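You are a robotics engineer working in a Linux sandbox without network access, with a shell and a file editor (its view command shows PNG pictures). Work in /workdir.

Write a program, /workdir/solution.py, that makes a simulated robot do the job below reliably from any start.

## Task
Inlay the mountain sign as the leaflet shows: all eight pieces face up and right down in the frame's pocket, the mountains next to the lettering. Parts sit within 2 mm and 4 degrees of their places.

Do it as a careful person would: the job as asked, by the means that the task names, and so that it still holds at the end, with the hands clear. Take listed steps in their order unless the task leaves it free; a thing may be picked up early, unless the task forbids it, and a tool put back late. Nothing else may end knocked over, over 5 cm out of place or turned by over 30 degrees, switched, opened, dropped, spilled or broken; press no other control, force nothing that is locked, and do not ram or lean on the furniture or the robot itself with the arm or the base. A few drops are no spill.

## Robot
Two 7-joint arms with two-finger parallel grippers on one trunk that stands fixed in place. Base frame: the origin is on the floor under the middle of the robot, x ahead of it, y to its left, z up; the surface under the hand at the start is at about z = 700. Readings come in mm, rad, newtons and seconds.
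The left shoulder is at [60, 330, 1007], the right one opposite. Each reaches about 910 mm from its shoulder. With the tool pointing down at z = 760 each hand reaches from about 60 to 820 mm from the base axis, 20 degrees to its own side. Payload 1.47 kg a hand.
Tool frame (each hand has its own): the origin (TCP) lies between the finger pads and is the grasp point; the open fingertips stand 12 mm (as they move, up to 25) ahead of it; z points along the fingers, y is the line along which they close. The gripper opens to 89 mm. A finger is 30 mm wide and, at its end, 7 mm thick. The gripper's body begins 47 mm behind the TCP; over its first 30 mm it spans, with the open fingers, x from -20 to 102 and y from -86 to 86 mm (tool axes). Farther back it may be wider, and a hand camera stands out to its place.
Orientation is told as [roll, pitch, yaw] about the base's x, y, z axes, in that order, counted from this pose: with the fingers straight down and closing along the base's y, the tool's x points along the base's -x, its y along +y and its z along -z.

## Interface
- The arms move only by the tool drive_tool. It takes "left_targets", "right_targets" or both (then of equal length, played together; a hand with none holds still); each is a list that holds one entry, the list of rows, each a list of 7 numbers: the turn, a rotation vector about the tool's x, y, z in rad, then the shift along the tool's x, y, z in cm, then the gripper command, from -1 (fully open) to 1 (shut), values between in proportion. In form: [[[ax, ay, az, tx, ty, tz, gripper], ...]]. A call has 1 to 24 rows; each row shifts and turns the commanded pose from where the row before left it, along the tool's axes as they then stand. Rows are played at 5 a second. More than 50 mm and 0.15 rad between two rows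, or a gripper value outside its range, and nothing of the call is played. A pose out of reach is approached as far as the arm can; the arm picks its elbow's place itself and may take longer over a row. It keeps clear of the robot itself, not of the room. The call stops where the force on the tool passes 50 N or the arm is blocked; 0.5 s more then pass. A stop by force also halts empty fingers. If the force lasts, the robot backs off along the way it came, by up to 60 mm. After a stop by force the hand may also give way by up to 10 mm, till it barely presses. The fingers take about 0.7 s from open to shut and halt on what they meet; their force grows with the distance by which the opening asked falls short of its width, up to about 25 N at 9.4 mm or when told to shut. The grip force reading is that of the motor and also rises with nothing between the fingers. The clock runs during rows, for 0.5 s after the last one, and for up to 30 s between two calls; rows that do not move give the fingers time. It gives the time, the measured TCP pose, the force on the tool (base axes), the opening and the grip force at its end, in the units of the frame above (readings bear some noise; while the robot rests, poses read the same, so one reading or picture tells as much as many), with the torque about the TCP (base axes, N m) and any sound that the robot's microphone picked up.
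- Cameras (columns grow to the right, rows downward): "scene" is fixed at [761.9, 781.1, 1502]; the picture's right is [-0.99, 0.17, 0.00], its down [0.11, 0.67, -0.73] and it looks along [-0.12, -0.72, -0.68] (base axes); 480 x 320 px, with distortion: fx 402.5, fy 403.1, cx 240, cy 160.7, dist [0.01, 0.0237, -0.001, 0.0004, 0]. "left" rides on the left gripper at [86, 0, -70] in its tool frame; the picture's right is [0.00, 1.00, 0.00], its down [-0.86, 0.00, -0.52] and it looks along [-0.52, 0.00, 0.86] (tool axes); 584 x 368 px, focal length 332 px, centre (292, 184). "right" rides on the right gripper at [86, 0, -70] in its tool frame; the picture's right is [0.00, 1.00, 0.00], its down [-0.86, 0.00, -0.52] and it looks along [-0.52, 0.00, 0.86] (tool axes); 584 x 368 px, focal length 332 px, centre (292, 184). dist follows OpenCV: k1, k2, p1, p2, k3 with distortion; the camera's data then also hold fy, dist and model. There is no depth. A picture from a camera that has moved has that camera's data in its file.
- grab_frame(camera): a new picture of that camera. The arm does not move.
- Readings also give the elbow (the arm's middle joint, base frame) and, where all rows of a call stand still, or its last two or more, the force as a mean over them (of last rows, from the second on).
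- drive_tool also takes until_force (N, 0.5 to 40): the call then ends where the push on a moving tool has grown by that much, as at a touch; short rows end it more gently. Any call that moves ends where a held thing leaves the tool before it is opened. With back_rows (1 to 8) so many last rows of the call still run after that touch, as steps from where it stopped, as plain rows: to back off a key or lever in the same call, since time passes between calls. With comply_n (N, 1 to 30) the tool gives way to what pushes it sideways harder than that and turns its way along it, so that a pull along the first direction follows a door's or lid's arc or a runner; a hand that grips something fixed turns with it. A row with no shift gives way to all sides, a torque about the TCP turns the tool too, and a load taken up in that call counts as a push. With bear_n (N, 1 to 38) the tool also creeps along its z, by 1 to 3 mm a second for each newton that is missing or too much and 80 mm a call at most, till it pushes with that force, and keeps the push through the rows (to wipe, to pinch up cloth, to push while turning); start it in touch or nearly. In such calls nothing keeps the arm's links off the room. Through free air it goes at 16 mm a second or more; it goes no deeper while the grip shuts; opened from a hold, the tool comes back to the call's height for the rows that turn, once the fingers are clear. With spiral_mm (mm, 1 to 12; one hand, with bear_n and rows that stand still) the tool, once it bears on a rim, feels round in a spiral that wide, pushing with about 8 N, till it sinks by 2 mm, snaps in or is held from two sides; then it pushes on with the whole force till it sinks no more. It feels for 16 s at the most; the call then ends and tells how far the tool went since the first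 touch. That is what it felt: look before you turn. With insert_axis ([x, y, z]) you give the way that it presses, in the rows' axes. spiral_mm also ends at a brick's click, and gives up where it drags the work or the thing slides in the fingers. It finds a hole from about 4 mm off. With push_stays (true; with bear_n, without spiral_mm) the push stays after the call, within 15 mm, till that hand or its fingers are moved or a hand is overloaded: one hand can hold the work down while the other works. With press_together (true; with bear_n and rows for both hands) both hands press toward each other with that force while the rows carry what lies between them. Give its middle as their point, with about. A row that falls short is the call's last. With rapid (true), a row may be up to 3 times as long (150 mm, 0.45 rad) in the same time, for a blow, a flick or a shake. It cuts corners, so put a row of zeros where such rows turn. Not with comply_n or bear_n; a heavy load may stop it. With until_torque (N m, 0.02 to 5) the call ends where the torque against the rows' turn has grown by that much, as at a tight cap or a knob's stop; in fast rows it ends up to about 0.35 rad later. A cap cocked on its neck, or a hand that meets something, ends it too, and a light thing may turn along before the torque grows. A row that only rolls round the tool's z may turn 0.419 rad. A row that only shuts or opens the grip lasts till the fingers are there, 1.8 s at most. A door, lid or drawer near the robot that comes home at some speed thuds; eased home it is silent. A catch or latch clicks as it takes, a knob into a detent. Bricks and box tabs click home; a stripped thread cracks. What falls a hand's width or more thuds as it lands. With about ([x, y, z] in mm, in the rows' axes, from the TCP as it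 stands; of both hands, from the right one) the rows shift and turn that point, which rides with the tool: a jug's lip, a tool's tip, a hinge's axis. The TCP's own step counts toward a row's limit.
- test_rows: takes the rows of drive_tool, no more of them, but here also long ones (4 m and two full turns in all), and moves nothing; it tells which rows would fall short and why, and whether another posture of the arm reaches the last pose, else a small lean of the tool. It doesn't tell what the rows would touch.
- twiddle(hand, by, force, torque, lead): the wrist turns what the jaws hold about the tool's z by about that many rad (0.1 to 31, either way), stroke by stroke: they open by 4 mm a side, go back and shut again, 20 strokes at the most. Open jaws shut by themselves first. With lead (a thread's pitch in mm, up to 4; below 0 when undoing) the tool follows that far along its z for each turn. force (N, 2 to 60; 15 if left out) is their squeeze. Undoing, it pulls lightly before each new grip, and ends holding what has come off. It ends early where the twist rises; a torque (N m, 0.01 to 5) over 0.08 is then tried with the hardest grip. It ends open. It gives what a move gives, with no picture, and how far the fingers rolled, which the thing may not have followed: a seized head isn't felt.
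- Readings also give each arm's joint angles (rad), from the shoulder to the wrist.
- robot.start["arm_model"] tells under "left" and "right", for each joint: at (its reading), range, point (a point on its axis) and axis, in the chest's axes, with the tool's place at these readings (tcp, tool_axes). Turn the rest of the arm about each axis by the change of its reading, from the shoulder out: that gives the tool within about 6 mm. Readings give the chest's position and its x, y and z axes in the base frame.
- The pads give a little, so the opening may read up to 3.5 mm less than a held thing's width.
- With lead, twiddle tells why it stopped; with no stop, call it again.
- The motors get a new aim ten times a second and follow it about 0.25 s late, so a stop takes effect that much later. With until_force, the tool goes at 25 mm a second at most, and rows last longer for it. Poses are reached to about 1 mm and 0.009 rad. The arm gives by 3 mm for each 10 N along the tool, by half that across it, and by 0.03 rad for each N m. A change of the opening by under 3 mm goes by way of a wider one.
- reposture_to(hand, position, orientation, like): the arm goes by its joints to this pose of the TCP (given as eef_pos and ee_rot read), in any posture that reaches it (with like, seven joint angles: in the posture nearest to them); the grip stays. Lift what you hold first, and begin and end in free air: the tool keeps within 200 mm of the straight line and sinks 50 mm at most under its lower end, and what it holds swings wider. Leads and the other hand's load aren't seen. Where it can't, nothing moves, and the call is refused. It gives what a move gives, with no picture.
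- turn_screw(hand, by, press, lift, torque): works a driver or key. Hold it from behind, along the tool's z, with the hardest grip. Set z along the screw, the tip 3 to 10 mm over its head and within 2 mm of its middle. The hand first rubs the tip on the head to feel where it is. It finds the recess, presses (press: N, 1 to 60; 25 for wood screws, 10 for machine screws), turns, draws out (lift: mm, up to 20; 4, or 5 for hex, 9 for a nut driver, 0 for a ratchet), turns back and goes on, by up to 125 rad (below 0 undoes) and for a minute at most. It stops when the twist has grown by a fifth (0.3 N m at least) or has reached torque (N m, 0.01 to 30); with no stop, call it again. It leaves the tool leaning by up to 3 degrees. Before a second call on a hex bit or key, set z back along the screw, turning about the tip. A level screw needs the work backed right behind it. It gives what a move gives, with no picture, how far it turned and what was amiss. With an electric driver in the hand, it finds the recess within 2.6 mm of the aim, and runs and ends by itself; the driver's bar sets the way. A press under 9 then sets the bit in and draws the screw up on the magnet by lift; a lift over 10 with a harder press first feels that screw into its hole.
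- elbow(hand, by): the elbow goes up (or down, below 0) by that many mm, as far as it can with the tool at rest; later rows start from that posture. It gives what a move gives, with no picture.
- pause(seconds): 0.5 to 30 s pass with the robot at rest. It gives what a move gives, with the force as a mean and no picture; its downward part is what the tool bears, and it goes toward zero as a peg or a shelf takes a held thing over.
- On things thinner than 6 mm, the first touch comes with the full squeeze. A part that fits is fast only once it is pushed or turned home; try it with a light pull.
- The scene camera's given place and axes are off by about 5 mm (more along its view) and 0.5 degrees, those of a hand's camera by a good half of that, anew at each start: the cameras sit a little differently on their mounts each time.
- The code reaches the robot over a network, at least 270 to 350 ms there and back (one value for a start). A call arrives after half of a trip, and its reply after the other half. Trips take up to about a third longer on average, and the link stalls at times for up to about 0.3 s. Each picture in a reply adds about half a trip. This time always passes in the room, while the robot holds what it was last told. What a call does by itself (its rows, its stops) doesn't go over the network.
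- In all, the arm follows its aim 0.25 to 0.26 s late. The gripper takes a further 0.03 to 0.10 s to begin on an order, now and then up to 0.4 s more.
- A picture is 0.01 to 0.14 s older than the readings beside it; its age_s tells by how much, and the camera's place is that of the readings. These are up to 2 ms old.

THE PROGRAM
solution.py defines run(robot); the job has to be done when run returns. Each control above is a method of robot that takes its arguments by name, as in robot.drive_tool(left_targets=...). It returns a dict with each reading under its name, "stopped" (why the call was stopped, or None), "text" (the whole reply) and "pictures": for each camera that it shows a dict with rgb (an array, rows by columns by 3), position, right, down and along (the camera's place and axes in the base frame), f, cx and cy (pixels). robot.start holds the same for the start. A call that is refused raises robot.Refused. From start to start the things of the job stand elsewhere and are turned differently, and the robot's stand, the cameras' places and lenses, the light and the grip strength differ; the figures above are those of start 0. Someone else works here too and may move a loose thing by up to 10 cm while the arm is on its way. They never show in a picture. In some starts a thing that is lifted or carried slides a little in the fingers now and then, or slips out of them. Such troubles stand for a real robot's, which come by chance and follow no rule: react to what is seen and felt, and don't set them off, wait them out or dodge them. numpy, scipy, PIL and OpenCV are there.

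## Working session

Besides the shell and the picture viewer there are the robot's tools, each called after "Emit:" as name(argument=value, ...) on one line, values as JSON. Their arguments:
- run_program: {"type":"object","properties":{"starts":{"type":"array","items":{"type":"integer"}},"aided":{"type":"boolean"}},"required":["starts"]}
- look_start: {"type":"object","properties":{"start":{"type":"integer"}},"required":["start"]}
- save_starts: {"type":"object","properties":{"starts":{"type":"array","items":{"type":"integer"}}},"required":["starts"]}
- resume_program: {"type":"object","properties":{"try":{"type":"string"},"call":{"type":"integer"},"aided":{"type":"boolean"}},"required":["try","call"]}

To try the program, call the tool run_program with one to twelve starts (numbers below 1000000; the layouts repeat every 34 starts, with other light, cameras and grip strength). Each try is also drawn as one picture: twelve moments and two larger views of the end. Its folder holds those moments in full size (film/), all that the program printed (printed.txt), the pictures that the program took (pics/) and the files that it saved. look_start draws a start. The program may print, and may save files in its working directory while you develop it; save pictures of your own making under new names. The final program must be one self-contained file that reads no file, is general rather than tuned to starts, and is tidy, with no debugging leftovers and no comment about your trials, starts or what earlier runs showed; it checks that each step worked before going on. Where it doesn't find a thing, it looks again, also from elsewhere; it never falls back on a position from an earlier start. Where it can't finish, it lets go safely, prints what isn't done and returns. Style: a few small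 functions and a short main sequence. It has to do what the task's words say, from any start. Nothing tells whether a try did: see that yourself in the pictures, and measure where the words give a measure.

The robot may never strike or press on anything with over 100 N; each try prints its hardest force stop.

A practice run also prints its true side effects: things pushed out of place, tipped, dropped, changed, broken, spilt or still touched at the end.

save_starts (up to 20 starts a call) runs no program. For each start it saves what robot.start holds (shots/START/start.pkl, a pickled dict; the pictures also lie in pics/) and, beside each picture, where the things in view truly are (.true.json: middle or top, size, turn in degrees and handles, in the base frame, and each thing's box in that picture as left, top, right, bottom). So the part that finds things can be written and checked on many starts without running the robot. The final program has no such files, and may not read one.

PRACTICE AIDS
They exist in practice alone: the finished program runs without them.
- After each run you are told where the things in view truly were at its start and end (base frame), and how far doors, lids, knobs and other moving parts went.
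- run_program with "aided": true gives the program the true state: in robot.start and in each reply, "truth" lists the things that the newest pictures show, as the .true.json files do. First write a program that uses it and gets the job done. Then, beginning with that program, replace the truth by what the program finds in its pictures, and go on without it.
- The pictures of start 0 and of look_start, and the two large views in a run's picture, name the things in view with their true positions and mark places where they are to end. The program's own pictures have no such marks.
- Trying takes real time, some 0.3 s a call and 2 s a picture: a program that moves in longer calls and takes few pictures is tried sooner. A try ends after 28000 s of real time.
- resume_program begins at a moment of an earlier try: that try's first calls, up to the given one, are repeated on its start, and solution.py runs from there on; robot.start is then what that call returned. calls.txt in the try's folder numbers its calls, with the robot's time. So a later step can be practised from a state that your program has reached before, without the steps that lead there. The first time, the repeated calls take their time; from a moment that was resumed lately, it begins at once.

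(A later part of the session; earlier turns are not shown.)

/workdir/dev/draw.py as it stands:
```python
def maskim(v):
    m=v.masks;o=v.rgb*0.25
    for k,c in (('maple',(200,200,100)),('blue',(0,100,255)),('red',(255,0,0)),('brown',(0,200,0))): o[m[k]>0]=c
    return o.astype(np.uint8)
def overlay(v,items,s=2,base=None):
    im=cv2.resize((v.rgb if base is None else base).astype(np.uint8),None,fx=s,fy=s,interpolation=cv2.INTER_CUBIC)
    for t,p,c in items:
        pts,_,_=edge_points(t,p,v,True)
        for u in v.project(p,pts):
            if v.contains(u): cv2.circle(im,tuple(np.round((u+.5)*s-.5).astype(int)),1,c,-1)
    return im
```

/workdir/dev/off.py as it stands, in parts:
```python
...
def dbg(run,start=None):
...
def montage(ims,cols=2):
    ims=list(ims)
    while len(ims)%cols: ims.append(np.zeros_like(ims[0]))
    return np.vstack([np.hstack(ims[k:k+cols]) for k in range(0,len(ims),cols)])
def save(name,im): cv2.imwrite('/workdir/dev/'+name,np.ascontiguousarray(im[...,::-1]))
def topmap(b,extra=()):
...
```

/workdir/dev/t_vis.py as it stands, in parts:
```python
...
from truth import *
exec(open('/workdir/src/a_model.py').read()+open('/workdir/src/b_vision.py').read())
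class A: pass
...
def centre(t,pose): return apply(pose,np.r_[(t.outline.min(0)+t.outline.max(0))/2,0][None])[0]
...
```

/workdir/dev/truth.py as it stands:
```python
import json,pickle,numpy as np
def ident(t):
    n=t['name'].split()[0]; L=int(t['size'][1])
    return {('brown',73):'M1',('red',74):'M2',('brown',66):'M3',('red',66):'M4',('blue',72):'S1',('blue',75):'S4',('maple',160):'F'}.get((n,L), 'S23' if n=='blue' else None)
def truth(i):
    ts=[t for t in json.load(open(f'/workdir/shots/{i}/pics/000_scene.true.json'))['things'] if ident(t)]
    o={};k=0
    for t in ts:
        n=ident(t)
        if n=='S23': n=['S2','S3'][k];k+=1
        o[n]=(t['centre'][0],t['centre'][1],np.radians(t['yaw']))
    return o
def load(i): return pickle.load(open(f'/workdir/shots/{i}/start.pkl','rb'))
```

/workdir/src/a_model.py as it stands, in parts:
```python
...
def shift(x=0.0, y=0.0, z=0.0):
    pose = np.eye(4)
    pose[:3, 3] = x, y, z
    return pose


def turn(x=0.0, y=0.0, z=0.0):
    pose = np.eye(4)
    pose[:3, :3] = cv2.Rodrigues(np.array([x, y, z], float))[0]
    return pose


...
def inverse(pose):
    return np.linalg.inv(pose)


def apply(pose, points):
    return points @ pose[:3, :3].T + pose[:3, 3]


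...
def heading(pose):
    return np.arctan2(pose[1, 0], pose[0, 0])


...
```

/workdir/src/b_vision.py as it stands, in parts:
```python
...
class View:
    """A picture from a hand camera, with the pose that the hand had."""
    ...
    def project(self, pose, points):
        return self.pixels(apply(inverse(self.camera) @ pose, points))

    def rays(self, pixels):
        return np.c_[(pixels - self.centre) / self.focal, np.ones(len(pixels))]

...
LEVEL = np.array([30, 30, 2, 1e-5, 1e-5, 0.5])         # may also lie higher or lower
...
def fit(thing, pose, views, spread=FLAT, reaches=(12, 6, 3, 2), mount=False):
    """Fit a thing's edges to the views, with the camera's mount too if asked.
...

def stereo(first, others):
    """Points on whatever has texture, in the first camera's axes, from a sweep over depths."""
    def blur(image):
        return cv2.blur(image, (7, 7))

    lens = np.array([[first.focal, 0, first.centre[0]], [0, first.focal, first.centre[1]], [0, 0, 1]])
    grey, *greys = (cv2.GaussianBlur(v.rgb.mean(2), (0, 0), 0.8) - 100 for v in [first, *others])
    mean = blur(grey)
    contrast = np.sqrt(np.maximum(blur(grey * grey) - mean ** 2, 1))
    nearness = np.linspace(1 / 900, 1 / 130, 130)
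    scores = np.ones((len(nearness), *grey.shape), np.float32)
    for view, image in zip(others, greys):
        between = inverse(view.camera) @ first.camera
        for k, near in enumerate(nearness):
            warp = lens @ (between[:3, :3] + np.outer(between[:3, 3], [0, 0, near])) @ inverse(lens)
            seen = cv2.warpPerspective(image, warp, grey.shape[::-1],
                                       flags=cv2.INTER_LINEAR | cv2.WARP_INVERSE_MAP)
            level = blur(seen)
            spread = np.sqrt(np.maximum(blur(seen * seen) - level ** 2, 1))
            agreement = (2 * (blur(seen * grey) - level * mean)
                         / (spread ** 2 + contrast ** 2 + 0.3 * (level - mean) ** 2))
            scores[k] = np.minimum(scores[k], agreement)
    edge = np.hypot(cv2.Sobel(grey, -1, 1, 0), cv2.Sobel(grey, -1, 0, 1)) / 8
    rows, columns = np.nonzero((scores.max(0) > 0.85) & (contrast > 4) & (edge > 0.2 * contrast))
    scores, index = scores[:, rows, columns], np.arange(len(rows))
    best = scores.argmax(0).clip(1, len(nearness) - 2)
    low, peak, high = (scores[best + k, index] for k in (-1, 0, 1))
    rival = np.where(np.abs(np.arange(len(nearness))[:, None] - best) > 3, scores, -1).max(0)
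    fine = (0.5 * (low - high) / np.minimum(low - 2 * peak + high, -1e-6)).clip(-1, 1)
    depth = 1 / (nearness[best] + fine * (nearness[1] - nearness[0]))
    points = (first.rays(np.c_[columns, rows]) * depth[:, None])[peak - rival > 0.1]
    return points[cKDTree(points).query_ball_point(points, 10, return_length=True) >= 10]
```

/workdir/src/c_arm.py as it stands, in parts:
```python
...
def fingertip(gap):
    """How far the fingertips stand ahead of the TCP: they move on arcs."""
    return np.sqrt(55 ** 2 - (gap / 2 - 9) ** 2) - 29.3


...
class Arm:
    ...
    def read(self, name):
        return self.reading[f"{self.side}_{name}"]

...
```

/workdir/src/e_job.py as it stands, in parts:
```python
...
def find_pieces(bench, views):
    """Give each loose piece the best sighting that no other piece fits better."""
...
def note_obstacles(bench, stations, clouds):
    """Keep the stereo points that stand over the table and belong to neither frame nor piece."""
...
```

View /workdir/dev/a.png

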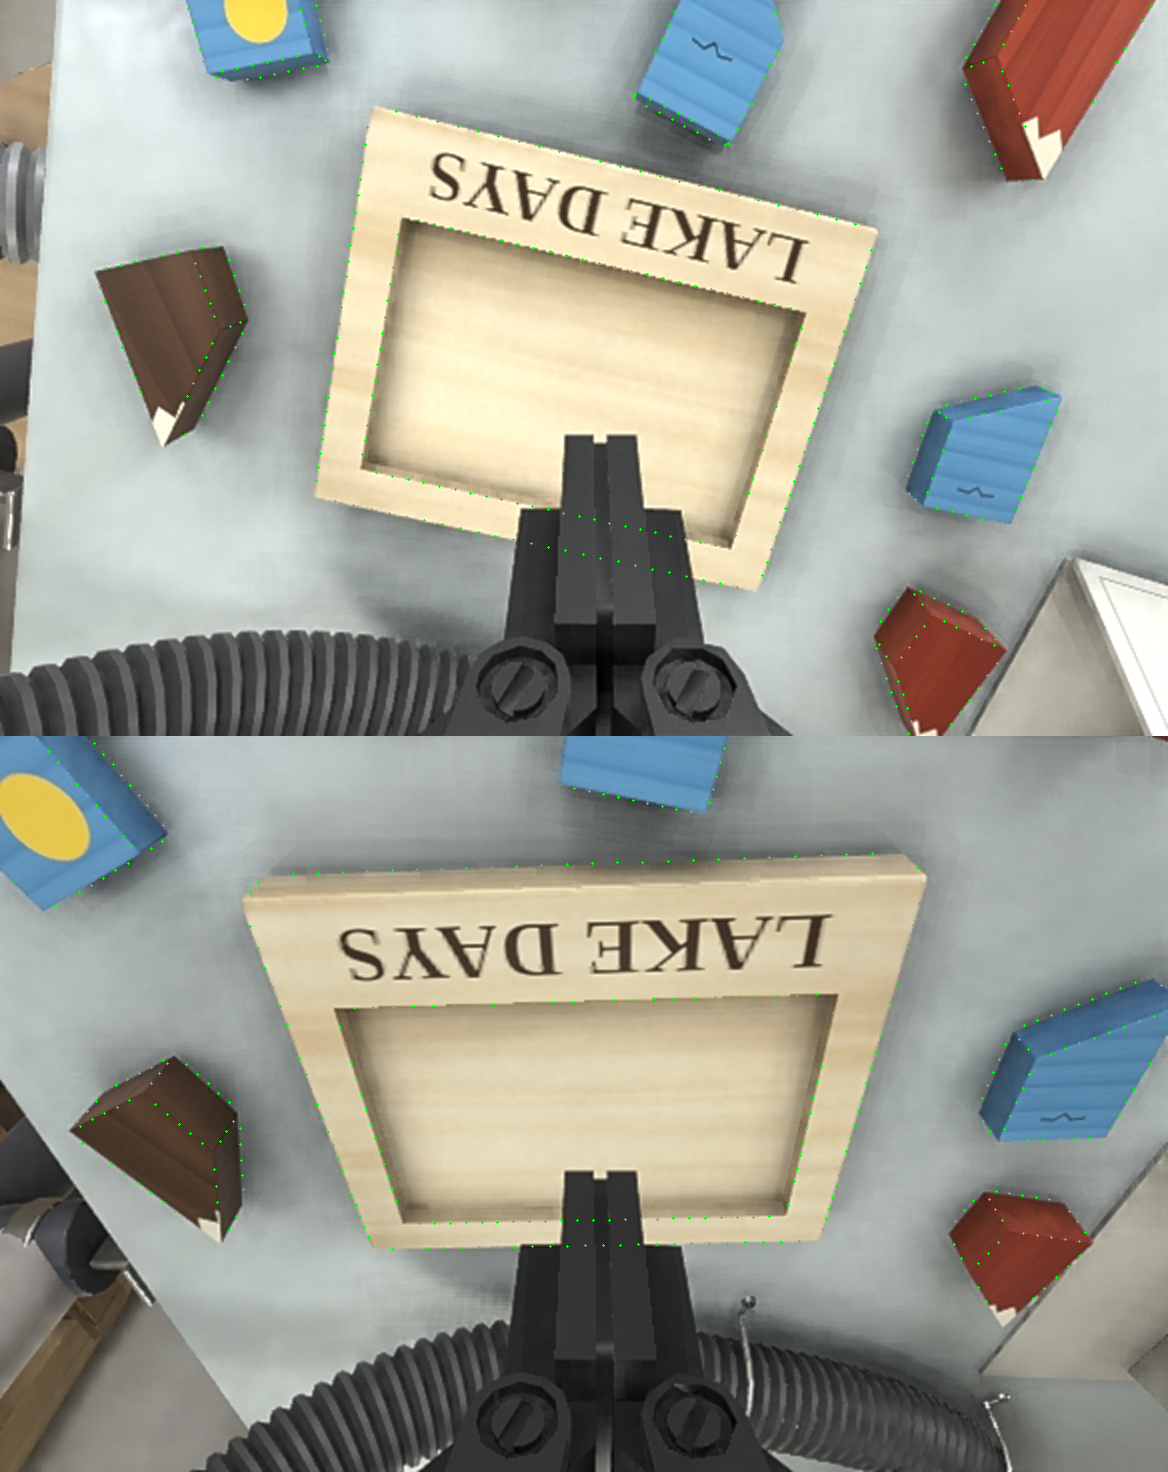

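```bash
cd /workdir; cat > dev/t4.py <<'E'
exec(open('/workdir/dev/off.py').read())
for i in range(24):
    T=truth(i); al=json.load(open(f'/workdir/shots/{i}/pics/000_scene.true.json'))['things']
    F=shift(*T['F'][:2])@turn(z=T['F'][2]); Fi=inverse(F)
    s=f"{i:2d} F {T['F'][0]:.0f},{T['F'][1]:.0f},{np.degrees(T['F'][2]):.0f} "
    for n in ('M1','M2','M3','M4','S1','S2','S3','S4'): s+=f"|{T[n][0]:.0f},{T[n][1]:.0f},{np.degrees(T[n][2]):.0f}"
    s+=' '+' '.join(f"{t['name'][:4]} {t['centre'][0]:.0f},{t['centre'][1]:.0f},{t['yaw']:.0f}" for t in al if 'leaf' in t['name'])
    print(s)
print({t['name'] for t in al})
ims=[load(i)['pictures']['scene']['rgb'] for i in (0,3,8,10,13,21)]
save('a.png',montage(ims,3))
E
python3 dev/t4.py
```

```text
 0 F 589,-118,-121 |486,-264,119|585,115,-136|425,-29,-149|782,-72,-137|370,-93,-105|648,180,-112|654,36,-126|490,20,-143 
 1 F 629,-247,-141 |466,-295,-123|617,7,-157|473,-147,-146|806,-189,-145|381,-212,-10|682,80,-112|710,-91,-165|550,-36,-150 
 2 F 618,-158,-135 |509,-276,-171|610,96,-144|501,-57,62|827,-121,-137|381,-151,-158|686,167,-130|702,-30,-129|589,21,-129 
 3 F 632,-100,-132 |479,-172,-120|614,117,-158|509,-5,-119|794,-6,-154|416,-85,126|690,159,-132|693,54,-140|554,57,-120 
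 4 F 643,-97,-151 |461,-157,-121|608,168,-140|452,8,-145|818,-40,-135|384,-65,-150|687,240,-130|712,52,-131|541,38,-132 
 5 F 614,-8,-145 |565,-171,-133|595,207,-131|466,56,-134|835,31,-134|398,27,66|651,271,-90|709,137,-121|509,139,-148 
 6 F 624,-143,-129 |541,-279,-131|611,57,-133|484,-38,-159|831,-138,-153|433,-128,150|662,161,-121|710,11,-130|545,5,-135 
 7 F 631,-83,-124 |550,-231,-130|614,134,-154|466,-24,-135|777,30,-122|387,-62,-136|661,201,-127|708,99,-125|547,62,-160 
 8 F 636,285,-90 |665,128,-65|477,447,-92|480,231,-100|756,453,-86|500,155,-90|454,511,-90|641,442,-71|486,339,-107 
 9 F 627,-25,-145 |458,-79,-127|617,215,-133|468,81,-125|789,73,-104|387,14,-143|679,284,-119|702,166,-148|563,161,-134 
10 F 662,328,-96 |676,178,-88|461,495,-92|508,314,-83|763,486,-75|492,213,71|552,484,-72|642,495,-107|485,387,-76 
11 F 676,-134,-132 |536,-224,-137|654,84,-139|526,-8,-121|814,-66,-136|471,-125,-119|703,174,-118|740,11,-118|611,5,-127 
12 F 630,-165,-129 |475,-225,-147|649,62,-132|492,-56,-143|820,-119,-104|412,-136,-154|711,170,-122|735,-21,-62|561,-10,-177 
13 F 666,-126,-140 |519,-204,-154|633,114,-142|473,-36,-116|810,-15,-118|429,-137,-88|702,202,-120|705,55,-145|526,24,-138 
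14 F 594,-129,-137 |467,-228,-34|593,100,-140|449,-39,-136|731,-19,-144|381,-117,-71|622,158,-130|675,68,-60|502,0,-131 
15 F 589,-93,-134 |495,-245,-154|574,116,-153|455,5,-161|734,-25,-131|411,-138,-140|629,164,-125|690,60,-163|521,52,-153 
16 F 637,-174,-134 |535,-290,-135|583,75,-149|471,-70,-134|798,-108,-132|445,-202,2|688,162,-158|689,20,-130|514,11,-138 
17 F 647,-112,-133 |560,-246,-108|631,91,-145|477,-29,-121|851,-50,-146|455,-144,-110|717,187,-114|763,18,-132|562,0,-146 
18 F 667,-61,-119 |526,-154,-133|637,192,-128|524,30,-145|819,35,-109|452,-35,120|743,278,-125|743,108,-135|594,127,-166 
19 F 588,-105,-132 |507,-255,-16|571,109,-155|424,-42,-150|757,-60,-132|357,-103,-154|662,199,70|703,20,-86|493,20,-125 
20 F 620,-132,-140 |503,-272,-132|618,82,-126|461,-41,135|795,-69,-111|432,-184,-155|694,154,-129|696,35,-145|565,25,-129 
21 F 454,284,-89 |409,113,-107|271,444,-109|302,213,-91|480,428,-77|303,108,-79|280,521,-83|362,458,-105|291,315,-80 leaf 559,695,-92
22 F 654,-32,-135 |489,-90,-126|660,168,-145|512,63,-138|819,45,-150|443,-22,133|732,261,-129|756,106,-137|589,114,-126 
23 F 574,-90,-130 |459,-192,-110|544,130,-150|443,0,-114|707,-13,-131|353,-100,-151|627,223,-132|639,86,-11|467,79,-132 
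{'blue sky piece', 'brown mountain piece', 'red mountain piece', 'cast cap lifter', 'maple sign frame'}
```

View /workdir/dev/a.png

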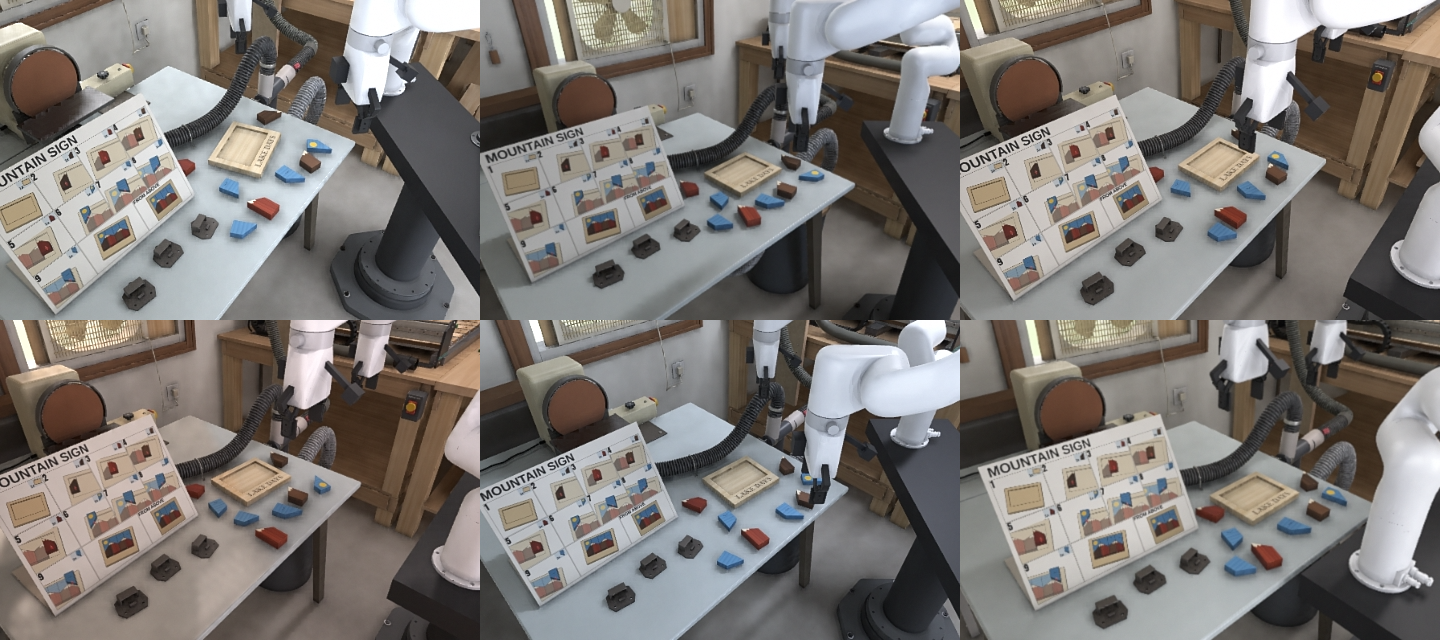

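```bash
cd /workdir; cat > dev/t4.py <<'E'
exec(open('/workdir/dev/off.py').read())
ims=[load(i)['pictures'][c]['rgb'] for i in (8,21) for c in ('left','right')]
save('a.png',montage(ims,2))
E
python3 dev/t4.py
```

```text
(no output)
```

View /workdir/dev/a.png

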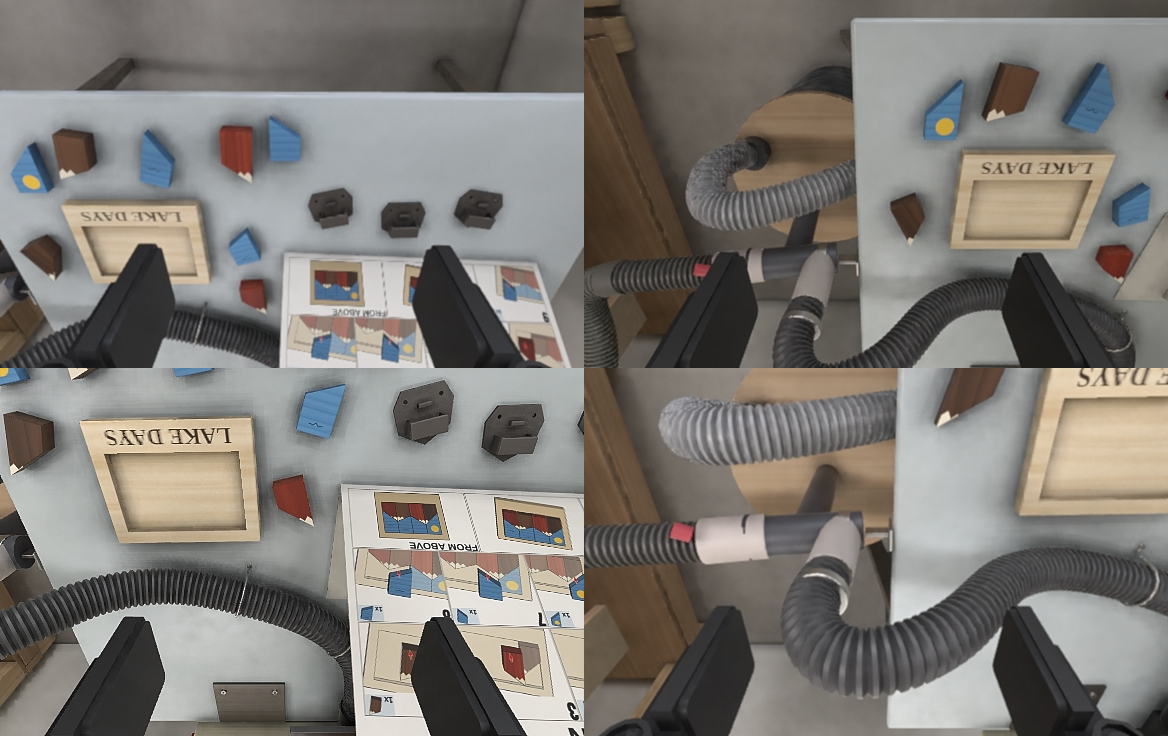

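```bash
cd /workdir; python3 - <<'E'
s=open('src/b_vision.py').read()
a=s.index('def stereo(')
s=s[:a]+'''def stereo(first, others):
    """Points on sharp edges, in the first camera's axes, from a sweep over depths."""
    def detail(view):
        grey = view.rgb.mean(2)
        return cv2.GaussianBlur(grey, (0, 0), 0.8) - cv2.GaussianBlur(grey, (0, 0), 5)

    def near_edges(image):
        return cv2.blur(image, (7, 7))[rows, columns]

    lens = np.array([[first.focal, 0, first.centre[0]], [0, first.focal, first.centre[1]], [0, 0, 1]])
    own, gain = detail(first), 200 / first.arm.white.mean()
    rows, columns = np.nonzero(cv2.Canny((128 + gain * own).clip(0, 255).astype(np.uint8), 30, 45,
                                         L2gradient=True))
    nearness = np.linspace(1 / 900, 1 / 130, 150)
    scores = np.ones((len(nearness), len(rows)), np.float32)
    for view in others:
        between, image = inverse(view.camera) @ first.camera, detail(view)
        for k, near in enumerate(nearness):
            warp = lens @ (between[:3, :3] + np.outer(between[:3, 3], [0, 0, near])) @ inverse(lens)
            seen = cv2.warpPerspective(image, warp, own.shape[::-1],
                                       flags=cv2.INTER_LINEAR | cv2.WARP_INVERSE_MAP)
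            agreement = 2 * near_edges(seen * own) / (near_edges(seen ** 2 + own ** 2) + 1)
            scores[k] = np.minimum(scores[k], agreement)
    best, index = scores.argmax(0).clip(1, len(nearness) - 2), np.arange(len(rows))
    low, peak, high = (scores[best + k, index] for k in (-1, 0, 1))
    rival = np.where(np.abs(np.arange(len(nearness))[:, None] - best) > 3, scores, -1).max(0)
    fine = (0.5 * (low - high) / np.minimum(low - 2 * peak + high, -1e-6)).clip(-1, 1)
    depth = 1 / (nearness[best] + fine * (nearness[1] - nearness[0]))
    points = (first.rays(np.c_[columns, rows]) * depth[:, None])[(peak > 0.75) & (peak - rival > 0.1)]
    return points[cKDTree(points).query_ball_point(points, 10, return_length=True) >= 5]


'''
open('src/b_vision.py','w').write(s)
E
cat > dev/t3.py <<'E'
exec(open('/workdir/dev/off.py').read())
b,V,d=dbg('007')
arm=b.arms[1]
pose,s=fit(b.frame,b.frame.pose,V,LEVEL,(16,8,4,3,2,2),mount=True);print(s,pose[:3,3],heading(pose))
t=time.time();find_pieces(b,V);print(time.time()-t)
t=time.time();C=[stereo(V[k],V[k+1:k+3]) for k in (0,3)];print(time.time()-t)
note_obstacles(b,[V[:3],V[3:6]],C)
ims=[]
for k in (0,3):
    c=apply(V[k].camera,C[k//3])
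    im=cv2.resize(V[k].rgb.astype(np.uint8),None,fx=1.5,fy=1.5)
    for p,u in zip(c,V[k].project(np.eye(4),c)):
        col=cv2.applyColorMap(np.uint8([[np.clip((p[2]-680)/120*255,0,255)]]),cv2.COLORMAP_JET)[0,0][::-1]
        cv2.circle(im,tuple(np.round(u*1.5).astype(int)),1,tuple(map(int,col)),-1)
    ims.append(im)
save('a.png',np.hstack([np.vstack(ims),topmap(b)[:1104,:1100]]))
E
python3 dev/t3.py | grep -v '^ \['|cut -c1-60
```

```text
0.8462264150943396 [ 645.69 -112.37  701.06] -2.322196401171
found blue sky piece 4 0.9301901559034984 [[ -0.82   0.57  -
found blue sky piece 2 0.9063524707158406 [[ -0.41   0.91   
found blue sky piece 3 0.9047158559163411 [[ -0.67   0.74  -
found red mountain piece 2 0.8776329371376315 [[ -0.82   0.5
found brown mountain piece 1 0.8664632207817502 [[  -0.31   
found blue sky piece 1 0.8599992947919028 [[  -0.34    0.94 
found brown mountain piece 3 0.8061156773366003 [[ -0.49   0
found red mountain piece 4 0.7269098362424871 [[ -0.83   0.5
13.55745005607605
1.842829704284668
```

View /workdir/dev/a.png

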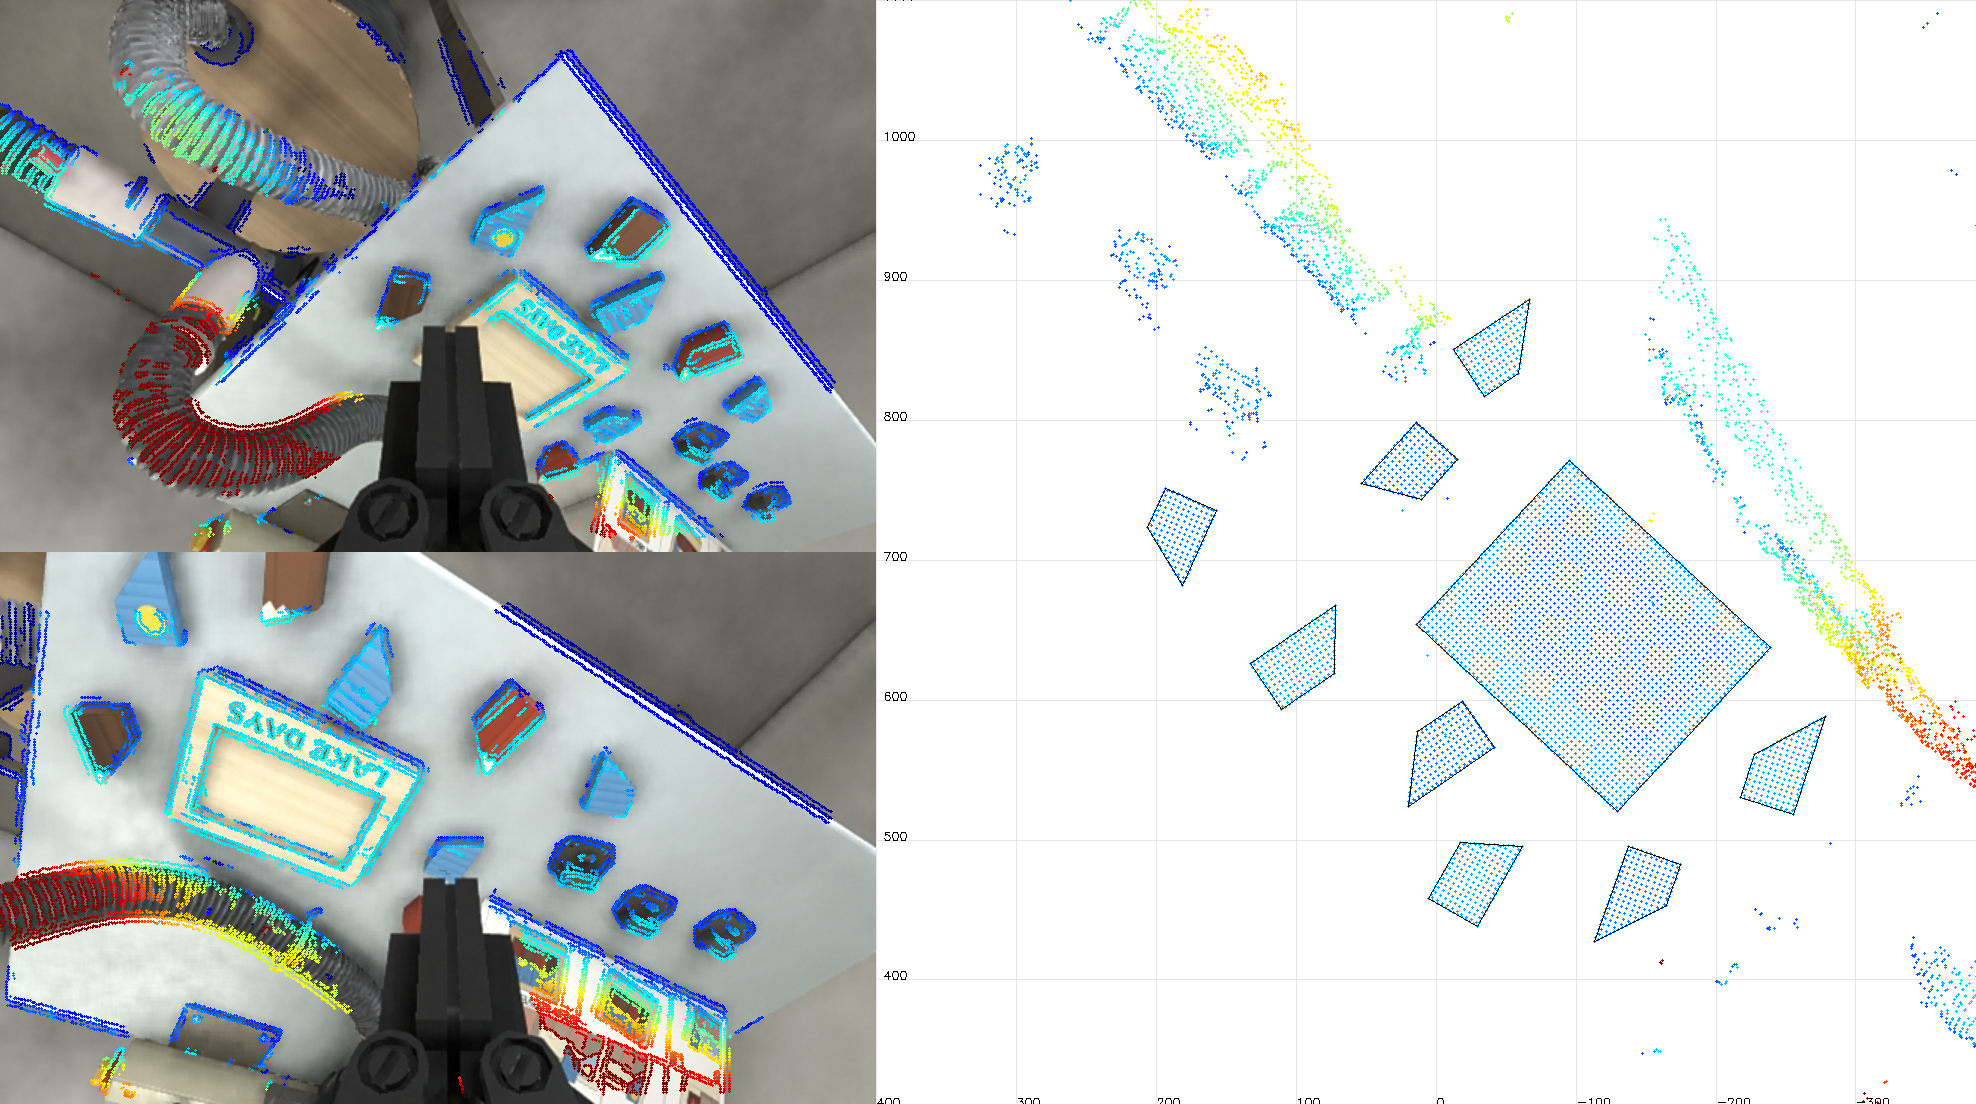

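```bash
cd /workdir; cat > dev/t3.py <<'E'
exec(open('/workdir/dev/off.py').read())
b,V,d=dbg('007')
arm=b.arms[1]
pose,s=fit(b.frame,b.frame.pose,V,LEVEL,(16,8,4,3,2,2),mount=True)
v0=View(arm,load(17)['pictures']['right'])
ims=[]
for v,gap in ((V[6],0),(v0,89)):
    im=cv2.resize((v.rgb**.7*255**.3).astype(np.uint8),None,fx=1.5,fy=1.5)
    tip,inner=fingertip(gap),gap/2
    for sgn in (1,-1):
        for box,c in zip([[(-15, inner, tip - 17), (15, inner + 7.5, tip)],[(-15, inner, tip - 45), (15, inner + 14, tip - 17)],[(-15, inner, tip - 70), (15, inner + 26, tip - 45)]],((255,0,0),(0,255,0),(0,100,255))):
            P=np.array(list(itertools.product(*np.array(box).T)))*[1,sgn,1]
            h=cv2.convexHull(v.project(v.hand,P).astype(np.float32))
            cv2.polylines(im,[np.round(h*1.5).astype(np.int32)],True,c)
    ims.append(im)
save('a.png',np.hstack(ims))
E
python3 dev/t3.py
```

```text
(no output)
```

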